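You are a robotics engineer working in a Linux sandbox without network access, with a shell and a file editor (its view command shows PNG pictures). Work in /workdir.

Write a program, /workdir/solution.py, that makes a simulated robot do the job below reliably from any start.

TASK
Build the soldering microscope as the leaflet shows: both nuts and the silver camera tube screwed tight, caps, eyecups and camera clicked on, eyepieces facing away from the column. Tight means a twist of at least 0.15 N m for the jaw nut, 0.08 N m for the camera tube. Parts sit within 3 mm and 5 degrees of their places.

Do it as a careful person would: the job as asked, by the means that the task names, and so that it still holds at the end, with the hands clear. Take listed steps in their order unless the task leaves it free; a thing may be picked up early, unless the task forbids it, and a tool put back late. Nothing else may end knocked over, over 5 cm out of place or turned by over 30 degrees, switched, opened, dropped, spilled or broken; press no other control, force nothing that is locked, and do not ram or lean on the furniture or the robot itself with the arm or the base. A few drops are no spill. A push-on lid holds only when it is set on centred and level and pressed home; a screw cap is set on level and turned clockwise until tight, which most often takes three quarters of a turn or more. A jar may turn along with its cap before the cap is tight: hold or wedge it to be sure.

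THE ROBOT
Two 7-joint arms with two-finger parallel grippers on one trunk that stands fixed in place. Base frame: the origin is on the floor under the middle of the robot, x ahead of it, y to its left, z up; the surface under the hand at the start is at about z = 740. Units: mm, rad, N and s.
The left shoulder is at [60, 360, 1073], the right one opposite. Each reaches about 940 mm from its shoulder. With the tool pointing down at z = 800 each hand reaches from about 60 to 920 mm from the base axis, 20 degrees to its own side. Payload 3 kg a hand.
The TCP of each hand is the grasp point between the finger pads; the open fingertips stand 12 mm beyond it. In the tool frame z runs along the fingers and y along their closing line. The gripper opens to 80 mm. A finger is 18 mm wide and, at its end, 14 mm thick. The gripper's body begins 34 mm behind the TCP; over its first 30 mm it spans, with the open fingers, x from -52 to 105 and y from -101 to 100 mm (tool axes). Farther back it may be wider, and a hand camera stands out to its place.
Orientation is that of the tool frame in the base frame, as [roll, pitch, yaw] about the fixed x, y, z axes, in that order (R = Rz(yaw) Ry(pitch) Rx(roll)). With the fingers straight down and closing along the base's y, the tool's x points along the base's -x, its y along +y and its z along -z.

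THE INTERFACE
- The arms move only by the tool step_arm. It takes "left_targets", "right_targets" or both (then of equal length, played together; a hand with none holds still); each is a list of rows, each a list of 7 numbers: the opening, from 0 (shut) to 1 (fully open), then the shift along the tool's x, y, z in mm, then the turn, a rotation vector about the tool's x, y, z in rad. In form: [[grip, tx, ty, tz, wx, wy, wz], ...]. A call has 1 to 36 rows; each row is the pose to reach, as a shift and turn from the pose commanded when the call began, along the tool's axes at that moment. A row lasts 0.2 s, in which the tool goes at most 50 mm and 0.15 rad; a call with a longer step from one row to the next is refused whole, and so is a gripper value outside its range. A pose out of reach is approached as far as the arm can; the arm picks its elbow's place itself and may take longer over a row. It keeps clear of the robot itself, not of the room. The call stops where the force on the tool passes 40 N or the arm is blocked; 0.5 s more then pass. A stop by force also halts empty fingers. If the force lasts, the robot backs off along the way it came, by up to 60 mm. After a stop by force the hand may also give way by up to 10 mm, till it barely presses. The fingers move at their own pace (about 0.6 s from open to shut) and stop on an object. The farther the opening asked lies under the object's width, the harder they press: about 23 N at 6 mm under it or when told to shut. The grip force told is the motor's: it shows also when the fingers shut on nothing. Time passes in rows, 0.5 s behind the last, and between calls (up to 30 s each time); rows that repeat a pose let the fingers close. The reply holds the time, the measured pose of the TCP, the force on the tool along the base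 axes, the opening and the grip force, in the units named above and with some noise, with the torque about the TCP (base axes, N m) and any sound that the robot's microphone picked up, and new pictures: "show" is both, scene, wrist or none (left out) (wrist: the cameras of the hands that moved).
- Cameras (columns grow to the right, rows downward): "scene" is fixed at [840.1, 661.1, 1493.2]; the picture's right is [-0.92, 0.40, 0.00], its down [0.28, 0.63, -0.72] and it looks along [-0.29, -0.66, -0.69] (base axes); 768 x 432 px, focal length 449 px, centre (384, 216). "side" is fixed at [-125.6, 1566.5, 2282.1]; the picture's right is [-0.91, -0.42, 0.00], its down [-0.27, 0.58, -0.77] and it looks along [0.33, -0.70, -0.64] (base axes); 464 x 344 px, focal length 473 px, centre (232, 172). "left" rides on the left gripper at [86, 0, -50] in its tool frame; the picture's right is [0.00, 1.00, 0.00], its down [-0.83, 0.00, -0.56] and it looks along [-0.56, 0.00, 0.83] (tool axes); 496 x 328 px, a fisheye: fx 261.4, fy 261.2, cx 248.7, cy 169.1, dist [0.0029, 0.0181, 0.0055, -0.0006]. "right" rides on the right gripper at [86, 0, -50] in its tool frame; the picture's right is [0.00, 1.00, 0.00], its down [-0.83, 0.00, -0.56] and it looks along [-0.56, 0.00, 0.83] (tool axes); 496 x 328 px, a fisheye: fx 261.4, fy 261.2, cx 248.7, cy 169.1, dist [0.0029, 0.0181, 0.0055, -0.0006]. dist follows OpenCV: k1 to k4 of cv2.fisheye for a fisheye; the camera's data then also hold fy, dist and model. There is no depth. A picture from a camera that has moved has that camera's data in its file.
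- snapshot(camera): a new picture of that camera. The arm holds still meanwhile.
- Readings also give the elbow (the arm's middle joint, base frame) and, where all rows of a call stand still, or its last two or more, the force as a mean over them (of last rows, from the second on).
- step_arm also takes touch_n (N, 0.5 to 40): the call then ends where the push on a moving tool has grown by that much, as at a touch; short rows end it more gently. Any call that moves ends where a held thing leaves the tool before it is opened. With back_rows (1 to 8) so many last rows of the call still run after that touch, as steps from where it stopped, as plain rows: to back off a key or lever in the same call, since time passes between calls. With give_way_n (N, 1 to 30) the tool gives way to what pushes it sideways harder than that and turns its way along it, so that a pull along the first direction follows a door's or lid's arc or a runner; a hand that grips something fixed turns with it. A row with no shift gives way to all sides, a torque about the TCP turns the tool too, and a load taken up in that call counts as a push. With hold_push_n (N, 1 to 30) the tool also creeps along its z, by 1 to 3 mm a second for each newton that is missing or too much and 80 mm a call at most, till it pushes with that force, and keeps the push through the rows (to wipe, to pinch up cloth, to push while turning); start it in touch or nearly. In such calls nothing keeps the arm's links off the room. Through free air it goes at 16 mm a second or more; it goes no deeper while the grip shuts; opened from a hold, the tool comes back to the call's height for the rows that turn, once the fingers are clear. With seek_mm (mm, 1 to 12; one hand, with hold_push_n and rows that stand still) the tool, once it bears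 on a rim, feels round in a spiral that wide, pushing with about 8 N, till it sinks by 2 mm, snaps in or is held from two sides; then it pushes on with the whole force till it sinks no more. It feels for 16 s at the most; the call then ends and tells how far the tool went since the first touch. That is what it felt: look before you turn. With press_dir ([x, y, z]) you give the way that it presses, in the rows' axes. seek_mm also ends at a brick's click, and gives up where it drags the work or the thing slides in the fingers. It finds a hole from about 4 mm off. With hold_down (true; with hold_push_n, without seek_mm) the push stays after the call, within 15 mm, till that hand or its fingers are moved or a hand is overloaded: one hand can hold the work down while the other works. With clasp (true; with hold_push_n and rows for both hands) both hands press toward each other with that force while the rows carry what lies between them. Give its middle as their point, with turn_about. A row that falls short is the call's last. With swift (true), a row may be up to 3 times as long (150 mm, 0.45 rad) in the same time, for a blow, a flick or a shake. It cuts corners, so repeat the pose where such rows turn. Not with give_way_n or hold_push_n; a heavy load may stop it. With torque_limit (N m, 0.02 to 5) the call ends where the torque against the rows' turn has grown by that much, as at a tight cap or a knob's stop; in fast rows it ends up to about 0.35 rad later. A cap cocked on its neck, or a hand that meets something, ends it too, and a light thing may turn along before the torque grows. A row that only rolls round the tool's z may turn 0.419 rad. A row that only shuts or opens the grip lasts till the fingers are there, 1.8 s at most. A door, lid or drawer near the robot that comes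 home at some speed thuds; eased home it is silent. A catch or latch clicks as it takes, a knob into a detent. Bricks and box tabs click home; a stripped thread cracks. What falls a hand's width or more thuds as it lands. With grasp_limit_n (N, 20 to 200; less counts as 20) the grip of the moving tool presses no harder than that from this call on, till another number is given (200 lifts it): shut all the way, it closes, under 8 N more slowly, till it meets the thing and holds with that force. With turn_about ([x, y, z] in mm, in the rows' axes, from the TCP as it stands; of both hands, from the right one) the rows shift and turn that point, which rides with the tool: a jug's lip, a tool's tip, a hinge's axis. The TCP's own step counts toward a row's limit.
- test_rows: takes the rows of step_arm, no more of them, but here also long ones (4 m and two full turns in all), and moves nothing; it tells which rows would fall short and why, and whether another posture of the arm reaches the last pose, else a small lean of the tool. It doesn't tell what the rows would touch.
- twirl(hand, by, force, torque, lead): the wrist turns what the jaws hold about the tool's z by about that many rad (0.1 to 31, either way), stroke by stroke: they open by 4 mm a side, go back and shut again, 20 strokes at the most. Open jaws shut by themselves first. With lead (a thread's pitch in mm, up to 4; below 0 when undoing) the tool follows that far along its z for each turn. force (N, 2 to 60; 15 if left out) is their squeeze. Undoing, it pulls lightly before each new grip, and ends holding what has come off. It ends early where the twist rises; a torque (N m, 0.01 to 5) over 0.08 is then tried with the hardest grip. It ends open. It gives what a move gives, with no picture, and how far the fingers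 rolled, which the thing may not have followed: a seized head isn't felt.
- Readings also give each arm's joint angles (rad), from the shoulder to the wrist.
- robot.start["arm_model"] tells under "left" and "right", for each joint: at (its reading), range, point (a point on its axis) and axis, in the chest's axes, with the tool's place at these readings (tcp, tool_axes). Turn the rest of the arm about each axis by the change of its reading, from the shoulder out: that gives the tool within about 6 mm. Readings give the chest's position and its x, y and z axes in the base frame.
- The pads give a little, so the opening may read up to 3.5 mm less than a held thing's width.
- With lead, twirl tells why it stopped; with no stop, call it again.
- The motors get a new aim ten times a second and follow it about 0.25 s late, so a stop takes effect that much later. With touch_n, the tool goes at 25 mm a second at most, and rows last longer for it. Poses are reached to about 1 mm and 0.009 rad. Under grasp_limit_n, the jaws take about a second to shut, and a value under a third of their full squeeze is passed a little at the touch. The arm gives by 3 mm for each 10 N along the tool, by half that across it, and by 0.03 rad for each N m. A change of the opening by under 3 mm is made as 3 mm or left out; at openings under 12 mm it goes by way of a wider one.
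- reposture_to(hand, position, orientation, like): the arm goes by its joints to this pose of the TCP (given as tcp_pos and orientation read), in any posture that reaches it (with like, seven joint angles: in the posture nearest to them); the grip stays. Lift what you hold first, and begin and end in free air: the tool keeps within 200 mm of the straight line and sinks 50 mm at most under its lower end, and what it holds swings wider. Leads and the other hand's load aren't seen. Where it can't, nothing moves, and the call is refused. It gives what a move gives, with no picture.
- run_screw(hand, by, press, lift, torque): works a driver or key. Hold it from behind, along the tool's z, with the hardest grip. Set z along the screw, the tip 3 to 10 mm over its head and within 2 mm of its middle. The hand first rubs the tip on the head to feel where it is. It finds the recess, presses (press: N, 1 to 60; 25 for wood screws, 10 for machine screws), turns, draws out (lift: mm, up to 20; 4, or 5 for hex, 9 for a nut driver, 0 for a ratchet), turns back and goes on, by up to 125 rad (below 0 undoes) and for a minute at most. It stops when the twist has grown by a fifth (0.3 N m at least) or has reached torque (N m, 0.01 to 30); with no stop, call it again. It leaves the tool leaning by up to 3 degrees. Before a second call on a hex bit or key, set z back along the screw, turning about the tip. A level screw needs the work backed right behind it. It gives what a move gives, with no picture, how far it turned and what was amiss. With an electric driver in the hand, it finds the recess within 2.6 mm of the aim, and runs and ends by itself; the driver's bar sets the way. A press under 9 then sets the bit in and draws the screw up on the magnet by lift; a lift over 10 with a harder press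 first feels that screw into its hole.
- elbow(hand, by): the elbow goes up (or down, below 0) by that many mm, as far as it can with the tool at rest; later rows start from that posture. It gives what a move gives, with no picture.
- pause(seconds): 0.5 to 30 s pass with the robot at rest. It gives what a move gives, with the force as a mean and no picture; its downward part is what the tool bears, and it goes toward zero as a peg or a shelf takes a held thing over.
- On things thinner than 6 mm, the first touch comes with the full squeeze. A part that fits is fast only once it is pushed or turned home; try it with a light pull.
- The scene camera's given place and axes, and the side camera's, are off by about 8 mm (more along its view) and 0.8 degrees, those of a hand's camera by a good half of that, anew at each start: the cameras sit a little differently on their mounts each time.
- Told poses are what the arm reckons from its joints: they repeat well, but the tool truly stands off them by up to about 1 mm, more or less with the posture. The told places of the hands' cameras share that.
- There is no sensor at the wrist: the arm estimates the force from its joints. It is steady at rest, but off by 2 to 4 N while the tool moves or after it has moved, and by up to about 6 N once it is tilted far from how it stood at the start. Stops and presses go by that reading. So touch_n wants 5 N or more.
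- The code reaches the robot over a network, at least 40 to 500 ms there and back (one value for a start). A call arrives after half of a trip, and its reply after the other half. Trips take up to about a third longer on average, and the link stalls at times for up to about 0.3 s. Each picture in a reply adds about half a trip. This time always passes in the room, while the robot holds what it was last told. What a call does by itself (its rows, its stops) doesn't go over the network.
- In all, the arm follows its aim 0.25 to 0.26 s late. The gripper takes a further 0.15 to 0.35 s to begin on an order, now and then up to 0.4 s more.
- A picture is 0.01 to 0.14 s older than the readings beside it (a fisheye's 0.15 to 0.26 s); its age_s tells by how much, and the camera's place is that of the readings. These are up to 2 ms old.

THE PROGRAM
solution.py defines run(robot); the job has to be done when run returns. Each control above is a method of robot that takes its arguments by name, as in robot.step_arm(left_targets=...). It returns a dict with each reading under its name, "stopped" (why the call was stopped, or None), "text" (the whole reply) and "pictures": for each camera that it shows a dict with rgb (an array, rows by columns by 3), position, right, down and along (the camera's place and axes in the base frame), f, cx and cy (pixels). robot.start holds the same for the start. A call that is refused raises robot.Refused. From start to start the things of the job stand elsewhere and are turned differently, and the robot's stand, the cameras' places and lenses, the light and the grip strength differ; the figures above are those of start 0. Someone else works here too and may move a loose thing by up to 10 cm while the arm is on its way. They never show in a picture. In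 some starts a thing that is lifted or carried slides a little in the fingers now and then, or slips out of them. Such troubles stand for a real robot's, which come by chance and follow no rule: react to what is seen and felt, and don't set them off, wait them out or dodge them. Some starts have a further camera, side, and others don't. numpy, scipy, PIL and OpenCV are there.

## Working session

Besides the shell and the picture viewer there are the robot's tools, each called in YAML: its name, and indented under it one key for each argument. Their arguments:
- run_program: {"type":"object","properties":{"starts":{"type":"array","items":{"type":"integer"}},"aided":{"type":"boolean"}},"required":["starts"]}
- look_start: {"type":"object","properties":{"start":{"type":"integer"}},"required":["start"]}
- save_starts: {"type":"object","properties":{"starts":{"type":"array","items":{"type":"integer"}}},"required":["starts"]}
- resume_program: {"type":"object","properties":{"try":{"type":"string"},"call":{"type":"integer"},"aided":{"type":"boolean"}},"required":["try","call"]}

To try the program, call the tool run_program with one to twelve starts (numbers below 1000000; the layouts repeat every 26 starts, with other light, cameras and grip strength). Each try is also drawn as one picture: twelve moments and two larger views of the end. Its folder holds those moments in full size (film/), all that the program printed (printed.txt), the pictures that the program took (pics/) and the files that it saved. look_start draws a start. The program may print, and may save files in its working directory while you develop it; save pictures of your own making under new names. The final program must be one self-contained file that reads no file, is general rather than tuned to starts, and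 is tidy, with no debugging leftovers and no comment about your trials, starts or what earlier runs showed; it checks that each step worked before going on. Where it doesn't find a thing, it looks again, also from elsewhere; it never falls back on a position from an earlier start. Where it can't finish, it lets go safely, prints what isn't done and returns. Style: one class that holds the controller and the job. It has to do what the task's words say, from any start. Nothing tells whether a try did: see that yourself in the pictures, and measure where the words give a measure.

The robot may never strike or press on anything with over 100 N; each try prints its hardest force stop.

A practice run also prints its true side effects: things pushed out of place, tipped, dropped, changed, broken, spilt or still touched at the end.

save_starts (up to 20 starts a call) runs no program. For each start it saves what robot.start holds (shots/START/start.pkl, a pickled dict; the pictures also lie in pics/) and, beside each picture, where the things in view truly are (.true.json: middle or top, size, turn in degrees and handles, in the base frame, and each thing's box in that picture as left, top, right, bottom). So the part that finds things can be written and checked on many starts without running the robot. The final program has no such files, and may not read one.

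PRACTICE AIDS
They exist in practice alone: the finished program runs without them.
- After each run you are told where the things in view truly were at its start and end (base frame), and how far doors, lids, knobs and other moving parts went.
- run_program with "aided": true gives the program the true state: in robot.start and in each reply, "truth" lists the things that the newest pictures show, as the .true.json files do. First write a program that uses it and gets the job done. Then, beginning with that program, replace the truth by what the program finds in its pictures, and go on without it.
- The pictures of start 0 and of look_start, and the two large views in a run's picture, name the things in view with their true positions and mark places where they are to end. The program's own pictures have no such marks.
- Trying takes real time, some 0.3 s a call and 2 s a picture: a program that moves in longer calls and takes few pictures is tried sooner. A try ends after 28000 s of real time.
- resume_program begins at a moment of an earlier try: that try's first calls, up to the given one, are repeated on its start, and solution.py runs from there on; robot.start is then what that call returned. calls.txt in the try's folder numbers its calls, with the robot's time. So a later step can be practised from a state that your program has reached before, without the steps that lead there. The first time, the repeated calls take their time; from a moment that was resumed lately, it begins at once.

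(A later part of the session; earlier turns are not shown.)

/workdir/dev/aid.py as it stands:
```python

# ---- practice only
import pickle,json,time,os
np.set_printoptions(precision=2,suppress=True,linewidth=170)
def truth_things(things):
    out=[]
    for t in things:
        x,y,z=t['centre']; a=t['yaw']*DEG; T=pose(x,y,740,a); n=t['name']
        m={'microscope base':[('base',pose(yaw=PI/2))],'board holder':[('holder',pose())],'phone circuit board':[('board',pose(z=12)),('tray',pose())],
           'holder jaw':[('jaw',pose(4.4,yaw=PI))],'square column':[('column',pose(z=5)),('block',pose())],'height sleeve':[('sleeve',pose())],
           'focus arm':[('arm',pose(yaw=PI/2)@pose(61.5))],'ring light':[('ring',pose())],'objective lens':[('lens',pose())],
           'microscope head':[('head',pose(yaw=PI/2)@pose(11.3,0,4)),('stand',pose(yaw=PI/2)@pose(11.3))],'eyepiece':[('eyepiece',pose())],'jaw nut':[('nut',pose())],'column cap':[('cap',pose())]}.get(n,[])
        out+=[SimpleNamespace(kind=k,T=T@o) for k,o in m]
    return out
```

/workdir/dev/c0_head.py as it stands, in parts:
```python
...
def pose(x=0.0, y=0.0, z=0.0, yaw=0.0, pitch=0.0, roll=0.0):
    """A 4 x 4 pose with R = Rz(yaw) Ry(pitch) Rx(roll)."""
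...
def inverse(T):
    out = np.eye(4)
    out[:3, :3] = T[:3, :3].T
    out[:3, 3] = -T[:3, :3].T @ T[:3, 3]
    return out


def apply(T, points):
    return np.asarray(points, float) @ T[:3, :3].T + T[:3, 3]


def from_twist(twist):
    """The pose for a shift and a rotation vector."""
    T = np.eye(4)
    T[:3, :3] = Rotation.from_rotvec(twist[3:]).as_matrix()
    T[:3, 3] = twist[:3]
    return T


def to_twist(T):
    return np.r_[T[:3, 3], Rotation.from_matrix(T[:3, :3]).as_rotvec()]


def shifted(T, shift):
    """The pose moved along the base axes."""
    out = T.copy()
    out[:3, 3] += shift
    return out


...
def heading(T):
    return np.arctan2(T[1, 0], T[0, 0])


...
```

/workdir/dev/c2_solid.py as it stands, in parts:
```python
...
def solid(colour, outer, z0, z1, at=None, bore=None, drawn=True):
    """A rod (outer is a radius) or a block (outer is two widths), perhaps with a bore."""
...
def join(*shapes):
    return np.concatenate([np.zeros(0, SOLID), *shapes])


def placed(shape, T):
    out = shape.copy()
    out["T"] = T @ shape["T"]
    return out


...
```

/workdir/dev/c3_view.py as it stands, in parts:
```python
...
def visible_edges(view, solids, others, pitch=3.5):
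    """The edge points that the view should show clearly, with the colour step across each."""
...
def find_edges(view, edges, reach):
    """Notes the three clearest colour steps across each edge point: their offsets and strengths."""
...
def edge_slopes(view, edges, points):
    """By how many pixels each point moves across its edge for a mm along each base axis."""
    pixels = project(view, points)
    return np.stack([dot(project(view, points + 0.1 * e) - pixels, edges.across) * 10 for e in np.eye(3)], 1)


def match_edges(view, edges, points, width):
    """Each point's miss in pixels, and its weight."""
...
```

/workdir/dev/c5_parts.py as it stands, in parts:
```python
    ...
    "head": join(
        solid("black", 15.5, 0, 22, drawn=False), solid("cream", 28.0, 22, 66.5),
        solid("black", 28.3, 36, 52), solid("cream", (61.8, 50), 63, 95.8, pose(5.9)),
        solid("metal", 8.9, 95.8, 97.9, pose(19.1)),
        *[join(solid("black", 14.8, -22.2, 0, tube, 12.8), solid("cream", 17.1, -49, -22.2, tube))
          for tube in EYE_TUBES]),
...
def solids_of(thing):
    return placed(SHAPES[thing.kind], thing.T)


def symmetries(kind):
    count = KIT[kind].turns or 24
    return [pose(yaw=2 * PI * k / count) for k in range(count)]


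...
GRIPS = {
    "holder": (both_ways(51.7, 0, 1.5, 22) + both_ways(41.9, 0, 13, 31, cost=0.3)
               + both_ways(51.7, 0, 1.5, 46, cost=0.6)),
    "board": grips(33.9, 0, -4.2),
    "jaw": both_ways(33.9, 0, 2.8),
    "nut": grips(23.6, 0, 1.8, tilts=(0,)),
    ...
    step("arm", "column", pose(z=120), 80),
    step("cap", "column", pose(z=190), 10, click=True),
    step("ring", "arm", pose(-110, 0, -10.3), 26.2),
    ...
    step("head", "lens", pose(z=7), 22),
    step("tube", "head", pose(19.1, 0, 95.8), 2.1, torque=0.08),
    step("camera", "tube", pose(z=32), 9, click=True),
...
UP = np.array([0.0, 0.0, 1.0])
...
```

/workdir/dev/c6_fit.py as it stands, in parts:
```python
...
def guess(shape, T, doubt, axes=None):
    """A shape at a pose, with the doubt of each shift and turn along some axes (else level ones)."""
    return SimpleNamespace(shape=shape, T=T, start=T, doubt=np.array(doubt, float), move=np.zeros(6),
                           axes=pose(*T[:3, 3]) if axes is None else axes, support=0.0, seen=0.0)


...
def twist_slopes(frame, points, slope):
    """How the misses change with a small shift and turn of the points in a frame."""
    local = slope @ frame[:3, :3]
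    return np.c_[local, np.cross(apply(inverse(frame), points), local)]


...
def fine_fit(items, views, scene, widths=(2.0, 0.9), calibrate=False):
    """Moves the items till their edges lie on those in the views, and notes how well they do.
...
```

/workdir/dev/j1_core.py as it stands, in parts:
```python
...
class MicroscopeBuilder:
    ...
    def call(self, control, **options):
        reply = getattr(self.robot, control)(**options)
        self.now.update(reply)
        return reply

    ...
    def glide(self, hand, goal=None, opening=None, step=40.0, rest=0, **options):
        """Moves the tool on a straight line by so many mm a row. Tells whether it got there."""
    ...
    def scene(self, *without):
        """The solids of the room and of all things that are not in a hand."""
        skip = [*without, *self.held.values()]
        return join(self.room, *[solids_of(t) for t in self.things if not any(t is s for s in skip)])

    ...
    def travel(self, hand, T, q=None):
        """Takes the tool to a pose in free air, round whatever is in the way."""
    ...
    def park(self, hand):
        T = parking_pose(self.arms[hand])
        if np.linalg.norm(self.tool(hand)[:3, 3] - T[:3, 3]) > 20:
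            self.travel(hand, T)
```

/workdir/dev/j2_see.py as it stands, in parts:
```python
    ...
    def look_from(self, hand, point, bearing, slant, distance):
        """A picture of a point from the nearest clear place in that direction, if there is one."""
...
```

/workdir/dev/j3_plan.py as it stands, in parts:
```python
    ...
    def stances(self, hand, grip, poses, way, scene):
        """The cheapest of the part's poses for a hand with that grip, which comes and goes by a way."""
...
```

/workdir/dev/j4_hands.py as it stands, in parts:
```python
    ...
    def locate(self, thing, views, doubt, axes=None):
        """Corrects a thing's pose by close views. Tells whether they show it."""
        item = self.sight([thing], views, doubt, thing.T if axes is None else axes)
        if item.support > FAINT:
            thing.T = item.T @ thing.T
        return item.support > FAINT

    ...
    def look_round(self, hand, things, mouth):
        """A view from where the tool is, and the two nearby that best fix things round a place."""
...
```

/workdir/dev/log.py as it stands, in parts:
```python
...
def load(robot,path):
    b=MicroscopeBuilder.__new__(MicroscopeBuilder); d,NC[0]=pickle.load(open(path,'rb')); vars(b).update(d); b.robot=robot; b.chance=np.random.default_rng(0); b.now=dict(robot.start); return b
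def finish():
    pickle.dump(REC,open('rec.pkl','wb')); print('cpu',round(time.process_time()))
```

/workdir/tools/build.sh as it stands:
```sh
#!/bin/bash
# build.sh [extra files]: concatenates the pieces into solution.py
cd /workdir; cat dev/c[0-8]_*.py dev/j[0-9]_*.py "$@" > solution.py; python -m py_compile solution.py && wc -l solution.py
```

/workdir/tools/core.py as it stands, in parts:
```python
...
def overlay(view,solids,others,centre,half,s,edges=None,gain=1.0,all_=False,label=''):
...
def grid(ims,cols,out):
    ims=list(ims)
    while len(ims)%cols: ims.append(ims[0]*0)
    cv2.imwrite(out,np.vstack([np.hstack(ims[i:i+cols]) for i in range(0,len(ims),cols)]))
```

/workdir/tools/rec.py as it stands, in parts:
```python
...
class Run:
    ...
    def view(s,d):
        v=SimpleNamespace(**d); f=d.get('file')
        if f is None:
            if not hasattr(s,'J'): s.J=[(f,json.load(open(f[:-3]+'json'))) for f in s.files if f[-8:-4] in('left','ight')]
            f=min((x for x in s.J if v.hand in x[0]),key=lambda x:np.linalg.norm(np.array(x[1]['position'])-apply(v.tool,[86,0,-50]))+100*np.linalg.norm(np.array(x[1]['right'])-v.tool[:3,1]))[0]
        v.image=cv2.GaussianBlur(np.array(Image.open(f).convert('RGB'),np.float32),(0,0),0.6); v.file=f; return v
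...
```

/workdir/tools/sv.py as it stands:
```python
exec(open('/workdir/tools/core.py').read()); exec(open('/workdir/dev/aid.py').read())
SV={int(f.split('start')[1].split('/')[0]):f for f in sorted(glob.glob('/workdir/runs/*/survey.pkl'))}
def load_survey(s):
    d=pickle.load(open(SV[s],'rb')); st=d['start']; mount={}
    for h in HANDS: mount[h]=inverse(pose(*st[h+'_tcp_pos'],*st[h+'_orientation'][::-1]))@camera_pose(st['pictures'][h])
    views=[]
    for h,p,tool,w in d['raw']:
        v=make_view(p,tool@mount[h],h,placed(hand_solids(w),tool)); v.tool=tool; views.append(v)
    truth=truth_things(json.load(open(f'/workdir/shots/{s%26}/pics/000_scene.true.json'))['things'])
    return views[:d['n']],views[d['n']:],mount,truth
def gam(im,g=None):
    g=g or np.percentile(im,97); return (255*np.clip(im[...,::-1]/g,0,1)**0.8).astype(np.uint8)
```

```bash
cd /workdir; head -12 runs/015_start0/printed.txt | cut -c1-130; cat > /tmp/v.py <<'EOF'
exec(open('/workdir/tools/rec.py').read())
r=Run('015'); c=[19,0,100]
def sh(i,w,cen):
    rr=r.R[i]; out=[]
    for k in w:
        v=r.view(rr['views'][k]); S=placed(rr['shape'],rr['T']); out.append(overlay(v,S,rr['scene'],cen,75,2,label=f'{i}/{k}'))
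    return out
c=[573,-29,1000]
grid(sh(6,[0,1],c)+sh(11,[0,1],c)+sh(13,[1],c)+sh(18,[0,1],c)+sh(23,[0],c),4,'/tmp/o.png')
EOF
python /tmp/v.py
```

```text
tube left 90 [ 0.  0. 21.] 1.5 2.2
  [0] locate tube sup 0.54 seen 78 move [ 1.82  0.36 -0.12 -0.    0.    1.73] err [0.43 0.48 0.54]
  [1] locate tube sup 0.52 seen 179 move [ 0.17  0.08  0.27 -0.    0.    0.35] err [0.33 0.36 0.37]
  [2] gauge tube sup 0.58 seen 108 move [-0.01 -0.1  -0.01  0.   -0.16  0.  ] err [0.18 0.24 0.17]
  [3] gauge tube sup 0.58 seen 109 move [-0.05 -0.1  -0.05 -0.   -0.26  0.01] err [0.42 0.24 0.37]
  [4] gauge tube sup 0.51 seen 363 move [ 0.02 -0.04 -0.05  0.    0.18  0.01] err [0.16 0.21 0.16]
  [5] gauge tube sup 0.52 seen 357 move [ 0.11 -0.05 -0.17 -0.    0.18  0.02] err [0.29 0.21 0.27]
  [6] locate_work head sup 0.36 seen 169 move [ 0.22 -0.24  0.49 -0.3  -0.22 -0.15] err [0.39 0.36 0.46]
  [7] locate head sup 0.37 seen 167 move [ 0.15 -0.03 -0.02 -0.07 -0.1  -0.04] err [0.3  0.29 0.25]
  [8] gauge tube sup 0.39 seen 123 move [-0.01 -0.01 -0.03  0.   -0.12 -0.04] err [0.18 0.24 0.18]
  [9] gauge tube sup 0.39 seen 119 move [-0.06 -0.01 -0.28  0.   -0.87 -0.02] err [0.48 0.24 0.5 ]
  #385 step_ l ['touch_n'] p=[ 571.7  -28.6 1015. ] F=[ 2.9 -3.8 -0.1] Tz=-0.64 w=25.8 t=954.1 stopped in row 5 (left hand): touch
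```

View /tmp/o.png

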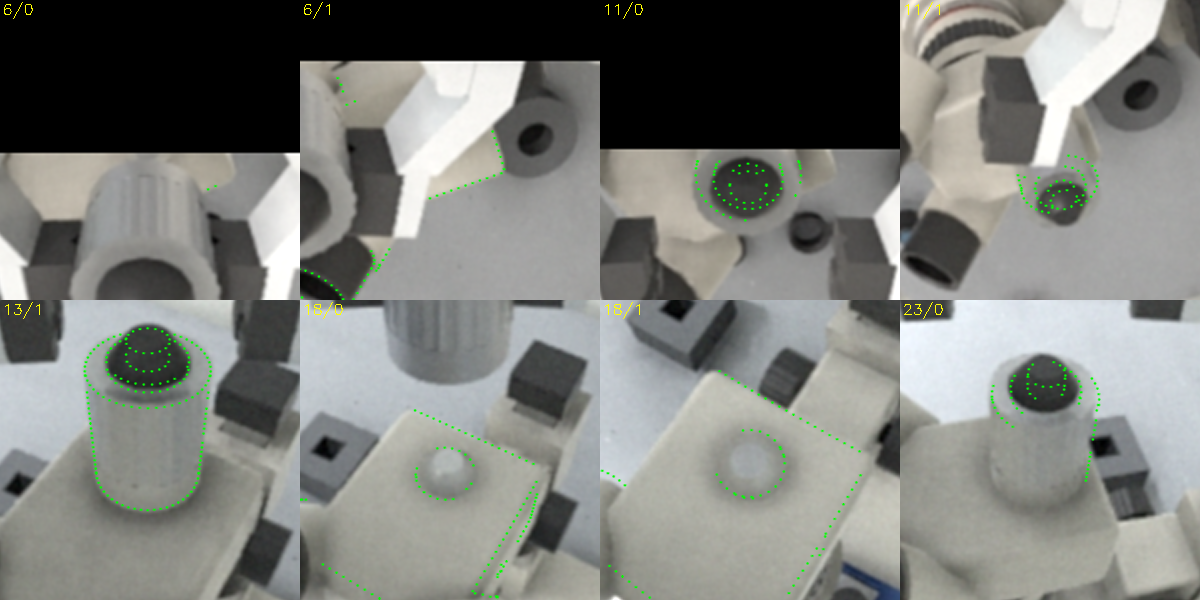

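```bash
cd /workdir
cat > dev/r1.py <<'EOF'
def run(robot):
    b=load(robot,'/workdir/runs/014_start0/ck_tube.pkl'); V=[]
    H=b.built['head'].T
    try:
        for h,views in (('right',((90,80),(60,50),(20,78),(0,35),(110,30),(0,5),(130,65))),('left',((-90,80),(-50,55),(-20,80),(-120,60),(-100,20),(180,25)))):
            b.park(HANDS[h=='left'])
            for be,sl in views:
                try: v=b.look_from(h,apply(H,[-8,0,90]),be*DEG,sl*DEG,140); V+=v; print(h,be,sl,len(v))
                except RuntimeError as e: print(e)
    except Exception: traceback.print_exc(file=sys.stdout)
    pickle.dump((V,b.things,b.room),open('views.pkl','wb'))
EOF
tools/build.sh dev/aid.py dev/log.py dev/r1.py; sed -n 1,60p tools/ba.py | cut -c1-200
```

```text
1536 solution.py
# offline bundle adjustment of dims, poses and hand-eye
exec(open('/workdir/tools/core.py').read()); exec(open('/workdir/dev/dims.py').read())
import copy
from scipy.sparse import lil_matrix
def truth_things(start):
    out=[]
    for t in json.load(open(f'/workdir/shots/{start}/pics/000_scene.true.json'))['things']:
        x,y,z=t['centre']; a=t['yaw']*DEG; T=pose(x,y,740,a); n=t['name']
        m={'microscope base':[('base',pose(yaw=PI/2))],'board holder':[('holder',pose())],'phone circuit board':[('board',pose(z=12)),('tray',pose())],
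           'holder jaw':[('jaw',pose(4.4,yaw=PI))],'square column':[('column',pose(z=5)),('block',pose())],'height sleeve':[('sleeve',pose())],
           'focus arm':[('arm',pose(yaw=PI/2)@pose(61.5))],'ring light':[('ring',pose())],'objective lens':[('lens',pose())],
           'microscope head':[('head',pose(yaw=PI/2)@pose(8,0,4)),('stand',pose(yaw=PI/2)@pose(8))],'eyepiece':[('eyepiece',pose())],'jaw nut':[('nut',pose())],'column cap':[('cap',pose())]}[n]
        out+=[SimpleNamespace(kind=k,T=T@o) for k,o in m]
    return out
def load_views(run,ids=None):
    vs=[]
    for f in sorted(glob.glob(f'/workdir/runs/{run}/v*.pkl')):
        k=int(f[-7:-4])
        if ids is not None and k not in ids: continue
        r,h,name,t=pickle.load(open(f,'rb')); p=r['pictures'][h]
        tool=np.eye(4); tool[:3,:3]=Rotation.from_euler('xyz',r[h+'_orientation']).as_matrix(); tool[:3,3]=r[h+'_tcp_pos']
        v=make_view(p,camera_pose(p),h,placed(hand_solids(r[h+'_grip_width']),tool)); v.told=v.T.copy(); v.k=k; v.name=name; v.tool=tool; v.off=np.zeros(6); v.run=run; v.t=t
        vs.append(v)
    return vs
TABLE=solid('bench',(3000,3000),700,740,drawn=False)
class BA:
    def __init__(s): s.D=copy.deepcopy(D0); s.views=[]; s.things=[]; s.he={}; s.wo={}
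    def add(s,run,start,ids=None,extra=()):
        vs=load_views(run,ids); s.views+=vs
        for t in truth_things(start)+[SimpleNamespace(kind=k,T=T) for k,T in extra]: t.run=run; s.things.append(t)
        for v in vs: s.he.setdefault((run,v.hand),np.zeros(6)); s.wo.setdefault((run,v.hand,'w'),np.zeros(3))
    def sync(s):
        for v in s.views: v.T=shifted(v.told,v.off[:3]+s.wo[v.run,v.hand,'w'])@from_twist(s.he[v.run,v.hand]+np.r_[0,0,0,v.off[3:]])
    def sol(s,t): return placed(MODEL(t.kind,s.D[t.kind]),t.T)
    def others(s,t): return join(TABLE,*[s.sol(o) for o in s.things if o is not t and o.run==t.run])
    def step(s,kinds,free,reach,width,maxd=330,sig=1.0,iters=3,voff=0.25,fixhe=False):
        s.sync(); obs=[]
        for t in s.things:
            if t.kind not in kinds: continue
            so=s.sol(t); ot=s.others(t)
            for v in s.views:
                c=so['T'][:,:3,3].mean(0)
                if v.run!=t.run or np.linalg.norm(c-v.T[:3,3])>maxd or not in_picture(v,project(v,c),-40): continue
                e=visible_edges(v,so,ot)
                if len(e.points)<5: continue
                find_edges(v,e,reach); obs.append((t,v,e))
        def pts(t,e,d):
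            m=MODEL(t.kind,d); k=e.source[:,3].astype(int); sc=m['half'][k].copy(); b=e.source[:,4]>0; sc[b,:2]=m['bore'][k][b]
            return apply(t.T,np.einsum('nij,nj->ni',m['T'][k,:3,:3],e.source[:,:3]*sc)+m['T'][k,:3,3])
        idx={}; n=0; pri=[]
        def reg(key,sg):
            nonlocal n
            if key not in idx: idx[key]=n; n+=len(sg); pri.extend(sg)
            return idx[key]
        for key in s.he: reg(key,[1e-3]*3+[1e-6]*3 if fixhe else [5]*3+[0.01]*3)
        for key in s.wo: reg(key,[0.5,0.5,0.7])
        for v in s.views: reg(id(v),[voff]*3+[0.0006]*3)
        for t,v,e in obs:
            reg(id(t),[5,5,0.2,0.3 if t.kind in('tube',) else 1e-4] if t.kind!='tube' else [5,5,0.2,1.0])
            if t.kind in free:
```

resume_program:
  try: "014_start0"
  call: 366

```text
start 0: the program ran to its end; ended at 991 s after 33 calls; force stops 0; side effects: none; picture: runs/016_start0/film.png
truly, at the start (base frame, mm): microscope base middle [581.0, -29.0, 775.0], turned -87.0 degrees; board holder middle [540.0, 263.0, 758.0], turned 55.0 degrees; phone circuit board middle [411.0, 151.0, 754.0], turned -99.0 degrees; holder jaw middle [541.0, 398.0, 745.0], turned 149.0 degrees; holder jaw middle [562.0, 145.0, 745.0], turned -2.0 degrees; square column middle [672.0, 153.0, 845.0], turned -84.0 degrees; height sleeve middle [376.0, -44.0, 775.0], turned -113.0 degrees; focus arm middle [817.0, 225.0, 769.0], turned 118.0 degrees; ring light middle [663.0, -347.0, 758.0], turned -34.0 degrees; objective lens middle [523.0, -427.0, 754.0], turned -87.0 degrees; microscope head middle [659.0, -211.0, 806.0], turned -75.0 degrees; eyepiece middle [780.0, 29.0, 763.0], turned -21.0 degrees; eyepiece middle [407.0, -263.0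, 763.0], turned -179.0 degrees; jaw nut middle [565.0, -313.0, 747.0], turned 55.0 degrees; jaw nut middle [456.0, -268.0, 747.0], turned -110.0 degrees; column cap middle [493.0, 129.0, 748.0], turned 97.0 degrees
truly, at the end (base frame, mm): microscope base middle [581.0, -29.0, 775.0], turned -87.0 degrees; board holder middle [556.0, -30.0, 778.0], turned -87.0 degrees; phone circuit board middle [556.0, -31.0, 780.0], turned -87.0 degrees; holder jaw middle [558.0, -73.0, 785.0], turned -88.0 degrees; holder jaw middle [553.0, 13.0, 785.0], turned 94.0 degrees; square column middle [665.0, -25.0, 860.0], turned -87.0 degrees; height sleeve middle [666.0, -25.0, 845.0], turned -169.0 degrees; focus arm middle [602.0, -28.0, 908.0], turned -87.0 degrees; ring light middle [555.0, -30.0, 886.0], turned 133.0 degrees; objective lens middle [555.0, -30.0, 901.0], turned -24.0 degrees; microscope head middle [543.0, -30.0, 956.0], turned -87.0 degrees; eyepiece middle [780.0, 29.0, 763.0], turned -21.0 degrees; eyepiece middle [407.0, -263.0, 763.0], turned -179.0 degrees; jaw nut middle [553.0, 17.0, 801.0], turned -173.0 degrees; jaw nut middle [558.0, -77.0, 798.0], turned -19.0 degrees; column cap middle [664.0, -25.0, 956.0], turned -177.0 degrees
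right 90 80 1
right 60 50 1
right 20 78 1
right 0 35 1
right 110 30 1
right 0 5 1
right 130 65 1
left -90 80 1
left -50 55 1
left -20 80 1
left -120 60 1
left -100 20 1
left 180 25 1
```

```bash
cd /workdir; cat > /tmp/v.py <<'EOF'
exec(open('/workdir/tools/rec.py').read())
V,things,room=pickle.load(open('/workdir/runs/016_start0/views.pkl','rb'))
H=[t for t in things if t.kind=='head'][0]; sc=join(BENCH,*[solids_of(t) for t in things if t is not H])
it=guess(SHAPES['head'],H.T,[2,2,1,.02,.02,.03],H.T); fine_fit([it],V,sc,(3,2,1)); print(it.move,it.support)
pickle.dump(it.T,open('/tmp/H.pkl','wb'))
grid([overlay(V[k],placed(SHAPES['head'],it.T),sc,apply(it.T,[-10,0,85]),120,2,all_=True,label=str(k)) for k in (0,2,5,7,8,12)],3,'/tmp/o.png')
EOF
python /tmp/v.py
```

```text
[ 0.41  0.3  -0.06  0.   -0.    0.  ] 0.49048478612964563
```

View /tmp/o.png

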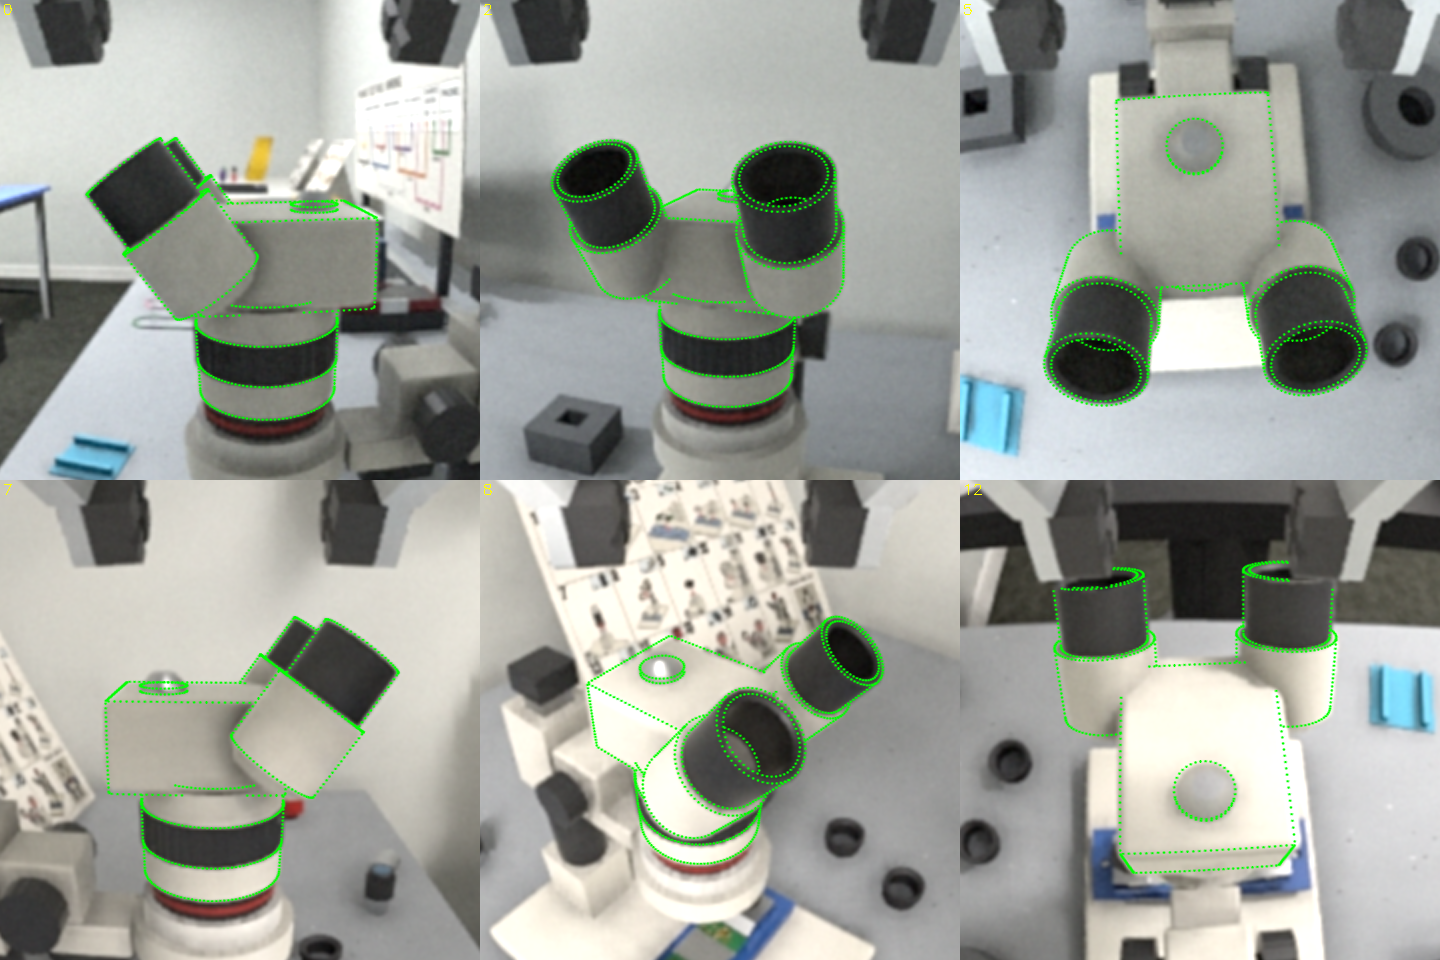

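```bash
cd /workdir; cat > tools/dimfit.py <<'EOF'
def dimfit(make,p0,sig,groups,widths=(2,1.2,0.8,0.8),posesig=(2,2,1,.02,.02,.03)):
    """groups: list of [T, views, scene(,posesig)]; fits dims p (dict) and one pose per group"""
    keys=list(sig); p=dict(p0); nk=len(keys)
    def pts(m,e):
        k=e.source[:,3].astype(int); sc=m['half'][k].copy(); b=e.source[:,4]>0; sc[b,:2]=m['bore'][k][b]
        return np.einsum('nij,nj->ni',m['T'][k,:3,:3],e.source[:,:3]*sc)+m['T'][k,:3,3]
    nv=sum(len(g[1]) for g in groups); n=nk+6*len(groups)+3*nv
    pri=np.r_[[sig[k] for k in keys],np.concatenate([g[3] if len(g)>3 else posesig for g in groups]),np.full(3*nv,0.3)]; x=np.zeros(n); T0=[g[0] for g in groups]
    for w in widths:
        obs=[]; j=0
        for gi,g in enumerate(groups):
            for v in g[1]:
                v2=SimpleNamespace(**vars(v)); v2.T=shifted(v.T,x[nk+6*len(groups)+3*j:][:3]); v2.off=x[nk+6*len(groups)+3*j:][:3].copy()
                e=visible_edges(v2,placed(make(p),g[0]),g[2],2.5)
                if len(e.points)>4: find_edges(v2,e,int(2*w+1)); obs.append((gi,j,v2,e))
                j+=1
        for it in range(3):
            A=np.diag(pri**-2.); b=-x/pri**2; m=make(p); ms=[make({**p,k:p[k]+0.01}) for k in keys]; tot=seen=0
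            for gi,j,v,e in obs:
                T=groups[gi][0]; at=nk+6*len(groups)+3*j; own=pts(m,e); P=apply(T,own)-(x[at:at+3]-v.off); miss,wt=match_edges(v,e,P,w); sl=edge_slopes(v,e,P)
                J=np.zeros((len(P),n)); J[:,:nk]=np.stack([dot((pts(q,e)-own)@T[:3,:3].T,sl)*100 for q in ms],1); J[:,nk+6*gi:][:,:6]=twist_slopes(T,P,sl); J[:,at:at+3]=-sl
                A+=J.T@(J*wt[:,None])/w**2; b+=J.T@(wt*miss)/w**2; tot+=wt.sum(); seen+=e.trust.sum()
            C=np.linalg.inv(A); x+=C@b
            for i,k in enumerate(keys): p[k]=p0[k]+x[i]
            for gi,g in enumerate(groups): g[0]=T0[gi]@from_twist(x[nk+6*gi:][:6])
    print('support',round(tot/seen,3),' '.join(f'{k}={p[k]:.2f}({np.sqrt(C[i,i]):.2f})' for i,k in enumerate(keys)))
    return p
EOF
cat > /tmp/v.py <<'EOF'
exec(open('/workdir/tools/rec.py').read()); exec(open('/workdir/tools/dimfit.py').read())
V,things,room=pickle.load(open('/workdir/runs/016_start0/views.pkl','rb'))
H=[t for t in things if t.kind=='head'][0]; sc=join(BENCH,*[solids_of(t) for t in things if t is not H]); T=pickle.load(open('/tmp/H.pkl','rb'))
def make(p):
    p=SimpleNamespace(**p); E=[pose(p.ex,p.ey*s,p.ez,pitch=-p.ea*DEG) for s in SIDES]
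    return join(solid("black",15.5,0,22,drawn=False),solid("cream",p.r,22,66.5),solid("black",p.r2,p.b0,p.b1),solid("cream",(p.x1-p.x0,p.w),p.z0,p.z1,pose((p.x0+p.x1)/2)),
      solid("cream",(p.x1-p.x0-6,p.w-6),p.z1,p.z1+1.5,pose((p.x0+p.x1)/2),drawn=False),
      solid("metal",p.sr,p.z1+1.5,p.z1+1.5+p.sh,pose(p.sx)),
      *[join(solid("black",p.er,-p.el,0,t,p.eb),solid("cream",p.er2,-p.el2,-p.el,t)) for t in E])
p0=dict(ex=-47.5,ey=31,ez=116,ea=35,r=28,r2=28.3,b0=36,b1=52,x0=-25,x1=36.8,w=50,z0=63,z1=95,sr=8.5,sh=2,sx=19.1,er=14.8,el=22.2,eb=12.8,er2=17.1,el2=49)
g=[[T,V,sc]]; p=dimfit(make,p0,{k:1.5 for k in p0},g); T=g[0][0]; print(to_twist(inverse([t for t in things if t.kind=='lens'][0].T)@T))
grid([overlay(V[k],placed(make(p),T) if o else None,sc,apply(T,[19,0,98]),26,5,all_=True,label=str(k)) for o in (0,1) for k in (0,7,6,10,5,12)],6,'/tmp/o.png')
EOF
python /tmp/v.py
```

```text
support 0.471 ex=-47.55(0.17) ey=31.03(0.03) ez=116.10(0.17) ea=35.13(0.15) r=27.80(0.11) r2=28.68(0.06) b0=36.53(0.14) b1=52.40(0.20) x0=-27.03(0.19) x1=37.10(0.13) w=49.79(0.17) z0=64.57(0.22) z1=96.28(0.15) sr=8.88(0.08) sh=1.16(0.20) sx=19.11(0.16) er=14.79(0.02) el=21.83(0.06) eb=12.28(0.07) er2=17.04(0.04) el2=49.02(0.10)
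[-0.16 -1.17  6.31 -0.01 -0.01 -2.36]
```

View /tmp/o.png

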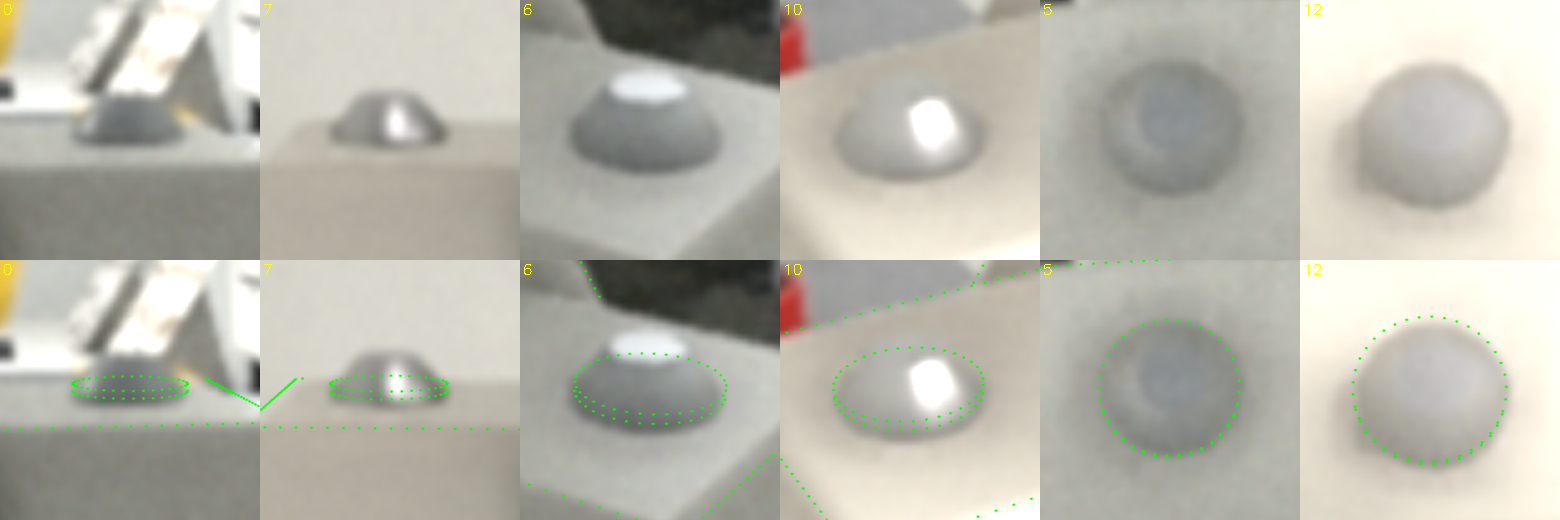

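```bash
cd /workdir; python - <<'EOF'
p='dev/c5_parts.py'; s=open(p).read()
s=s.replace('''solid("black", 15.5, 0, 22, drawn=False), solid("cream", 28.0, 22, 66.5),
        solid("black", 28.3, 36, 52), solid("cream", (61.8, 50), 63, 95.8, pose(5.9)),
        solid("metal", 8.9, 95.8, 97.9, pose(19.1)),
        *[join(solid("black", 14.8, -22.2, 0, tube, 12.8), solid("cream", 17.1, -49, -22.2, tube))''','''solid("black", 15.5, 0, 22, drawn=False), solid("cream", 27.8, 22, 66.5),
        solid("black", 28.65, 36.4, 52.3), solid("cream", (64, 49.8), 64.4, 96.1, pose(5.1)),
        solid("metal", 8.9, 96.1, 96.5, pose(19.1)), solid("metal", 5.5, 96.5, 103, pose(19.1), drawn=False),
        *[join(solid("black", 14.8, -21.8, 0, tube, 12.3), solid("cream", 17.05, -49, -21.8, tube))''')
s=s.replace("pose(19.1, 0, 95.8), 2.1,","pose(19.1, 0, 96.1), 7,").replace("pose(z=190), 10","pose(z=188), 12")
open(p,'w').write(s)
EOF
cat > dev/r1.py <<'EOF'
def both(b,hand,tube,H,tag):
    V=b.look_round(hand,[tube,H],tube.T)
    b.locate(H,V,[3,3,1,.02,.02,.05]); b.locate(tube,V,[3,3,3,.04,.04,1e-4]); b.locate(H,V,[1,1,1,.01,.01,.02])
    print(tag,'tube in head',to_twist(inverse(H.T@pose(19.1,0,96.1))@tube.T)[:3],(inverse(H.T)@tube.T)[:2,2]*57,'head yaw',heading(H.T)*57.3,H.T[:3,3],H.T[:2,2]*57)
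def run(robot):
    b=load(robot,'/workdir/runs/015_start0/ck_tube2.pkl'); VERB[0]=False
    H=b.built['head']; tube=[t for t in b.things if t.kind=='tube'][0]; hand='right'; g=GRIPS['tube'][0]
    try:
        b.park('left'); st=b.stances(hand,g,[tube.T@S for S in symmetries('tube')],60*UP,b.scene(tube)); tube.T=st.T
        b.travel(hand,st.high,st.q); b.opening[hand]=40
        both(b,hand,tube,H,'start')
        base=H.T@pose(19.1,0,96.1); base=base@pose(yaw=heading(tube.T)-heading(base)); z=(inverse(base)@tube.T)[2,3]
        b.glide(hand,base@pose(z=z+20)@g.T@pose(yaw=-0.8)); b.glide(hand,base@pose(z=z)@g.T@pose(yaw=-0.8),step=5,rest=1); A=b.aim[hand].copy()
        for k in range(5):
            b.glide(hand,opening=15,rest=1); out=[]
            b.glide(hand,b.aim[hand]@pose(z=1.5))
            for j in range(4):
                r=b.call('step_arm',right_targets=[[15/80,0,0,0.05,0,0,0.2*(i+1)] for i in range(2)]); b.aim[hand]=b.aim[hand]@pose(z=0.05,yaw=0.4)
                out.append(f"{r['right_tcp_pos'][2]} F{r['right_wrist_force'][2]} T{r['right_ft_torque'][2]} {[l for l in r['text'].split(chr(10)) if 'heard' in l] or ''}")
            print(k,out)
            b.glide(hand,opening=36,rest=1); b.glide(hand,A)
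        b.glide(hand,A@pose(z=-60)); both(b,hand,tube,H,'end')
    except Exception: traceback.print_exc(file=sys.stdout)
    finish()
EOF
tools/build.sh dev/aid.py dev/log.py dev/r1.py
```

```text
1549 solution.py
```

resume_program:
  try: "015_start0"
  call: 392

```text
start 0: the program ran to its end; ended at 1058 s after 53 calls; force stops 0; side effects: none; picture: runs/017_start0/film.png
truly, at the start (base frame, mm): microscope base middle [581.0, -29.0, 775.0], turned -87.0 degrees; board holder middle [540.0, 263.0, 758.0], turned 55.0 degrees; phone circuit board middle [411.0, 151.0, 754.0], turned -99.0 degrees; holder jaw middle [541.0, 398.0, 745.0], turned 149.0 degrees; holder jaw middle [562.0, 145.0, 745.0], turned -2.0 degrees; square column middle [672.0, 153.0, 845.0], turned -84.0 degrees; height sleeve middle [376.0, -44.0, 775.0], turned -113.0 degrees; focus arm middle [817.0, 225.0, 769.0], turned 118.0 degrees; ring light middle [663.0, -347.0, 758.0], turned -34.0 degrees; objective lens middle [523.0, -427.0, 754.0], turned -87.0 degrees; microscope head middle [659.0, -211.0, 806.0], turned -75.0 degrees; eyepiece middle [780.0, 29.0, 763.0], turned -21.0 degrees; eyepiece middle [407.0, -263.0, 763.0], turned -179.0 degrees; jaw nut middle [565.0, -313.0, 747.0], turned 55.0 degrees; jaw nut middle [456.0, -268.0, 747.0], turned -110.0 degrees; column cap middle [493.0, 129.0, 748.0], turned 97.0 degrees
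truly, at the end (base frame, mm): microscope base middle [581.0, -29.0, 775.0], turned -87.0 degrees; board holder middle [556.0, -30.0, 778.0], turned -87.0 degrees; phone circuit board middle [556.0, -31.0, 780.0], turned -87.0 degrees; holder jaw middle [558.0, -73.0, 785.0], turned -88.0 degrees; holder jaw middle [553.0, 13.0, 785.0], turned 94.0 degrees; square column middle [665.0, -25.0, 860.0], turned -87.0 degrees; height sleeve middle [666.0, -25.0, 845.0], turned -169.0 degrees; focus arm middle [602.0, -28.0, 908.0], turned -87.0 degrees; ring light middle [555.0, -30.0, 886.0], turned 133.0 degrees; objective lens middle [555.0, -30.0, 901.0], turned -24.0 degrees; microscope head middle [543.0, -30.0, 956.0], turned -87.0 degrees; eyepiece middle [780.0, 29.0, 763.0], turned -21.0 degrees; eyepiece middle [407.0, -263.0, 763.0], turned -179.0 degrees; jaw nut middle [553.0, 17.0, 801.0], turned -173.0 degrees; jaw nut middle [558.0, -77.0, 798.0], turned -19.0 degrees; column cap middle [664.0, -25.0, 956.0], turned -177.0 degrees
start tube in head [-0.   0.  -0.3] [ 0. -0.] head yaw 3.045979833554683 [557.07 -29.65 892.46] [-2.16 -0.25]
0 ['1016.0 F6.5 T-0.06 ', '1015.9 F3.8 T-0.07 ', '1015.8 F3.9 T-0.01 ', '1015.7 F4.3 T-0.07 ']
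1 ['1015.3 F1.6 T-0.12 ', '1015.4 F2.7 T-0.12 ', '1015.3 F2.5 T0.0 ', '1015.3 F2.3 T-0.05 ']
2 ['1015.8 F2.1 T0.0 ', '1015.7 F2.4 T0.02 ', '1015.7 F2.9 T-0.07 ', '1015.6 F3.9 T-0.05 ']
3 ['1015.0 F2.0 T-0.05 ', '1014.9 F2.5 T0.0 ', '1014.5 F2.8 T0.0 ', '1014.5 F1.9 T-0.06 ']
4 ['1015.4 F3.5 T0.06 ', '1015.1 F3.2 T0.02 ', '1015.0 F4.7 T-0.11 ', '1014.9 F4.4 T-0.04 ']
end tube in head [-0.   0.  -0.3] [ 0. -0.] head yaw 3.045979833554683 [557.07 -29.65 892.46] [-2.16 -0.25]
cpu 3
```

```bash
cd /workdir; grep '\[.*sup' runs/017_start0/trace.txt | cut -c1-140; cat > /tmp/v.py <<'EOF'
exec(open('/workdir/tools/rec.py').read())
r=Run('017'); o=[]
for i in (0,3):
    rr=r.R[i]; V=[r.view(d) for d in rr['views']]
    H=guess(SHAPES['head'],pickle.load(open('/tmp/H.pkl','rb')),[2,2,1,.02,.02,.03]); t=guess(SHAPES['tube'],H.T@pose(19.1,0,99),[2,2,3,.03,.03,1e-4])
    fine_fit([H,t],V,BENCH,(4,2,1)); print(H.support,t.support,H.T[:3,3],H.T[:2,2]*57,heading(H.T)*57.3,(inverse(H.T@pose(19.1,0,96.1))@t.T)[:3,3],(inverse(H.T)@t.T)[:2,2]*57)
    o+=[overlay(v,join(placed(H.shape,H.T),placed(t.shape,t.T)),BENCH,apply(H.T,[5,0,105]),110,2,label=str(i)) for v in V]
grid(o,3,'/tmp/o.png')
EOF
python /tmp/v.py
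```

```text
  [0] locate head sup 0.15 seen 349 move [-0.66 -1.37 -2.26 -0.38  0.73  0.16] err [0.59 0.72 0.53]
  [1] locate tube sup 0.13 seen 258 move [-0.8  -0.1  -2.35  0.15  3.55  0.  ] err [0.42 0.55 0.44]
  [2] locate head sup 0.16 seen 342 move [ 0.08 -0.22 -2.49 -0.08  0.5   0.71] err [0.49 0.52 0.5 ]
  [3] locate head sup 0.15 seen 394 move [ 1.24 -0.69 -4.14 -0.55 -0.05  0.17] err [0.77 0.67 0.41]
  [4] locate tube sup 0.21 seen 230 move [ 0.57 -0.97 -3.42 -0.61  0.74  0.  ] err [0.98 0.93 0.6 ]
  [5] locate head sup 0.16 seen 393 move [ 0.71 -0.01 -4.24 -0.21  0.15  0.09] err [0.56 0.54 0.4 ]
0.29410581529391383 0.3403160792518802 [556.3  -29.52 894.08] [-1.68 -0.16] 3.4505866960408356 [-1.42 -1.95  2.74] [2.01 3.11]
0.37010694731399035 0.2975173607802331 [555.12 -29.89 893.44] [-1.18 -0.22] 3.056406091198357 [ 0.27 -2.53  1.9 ] [-0.8   3.95]
```

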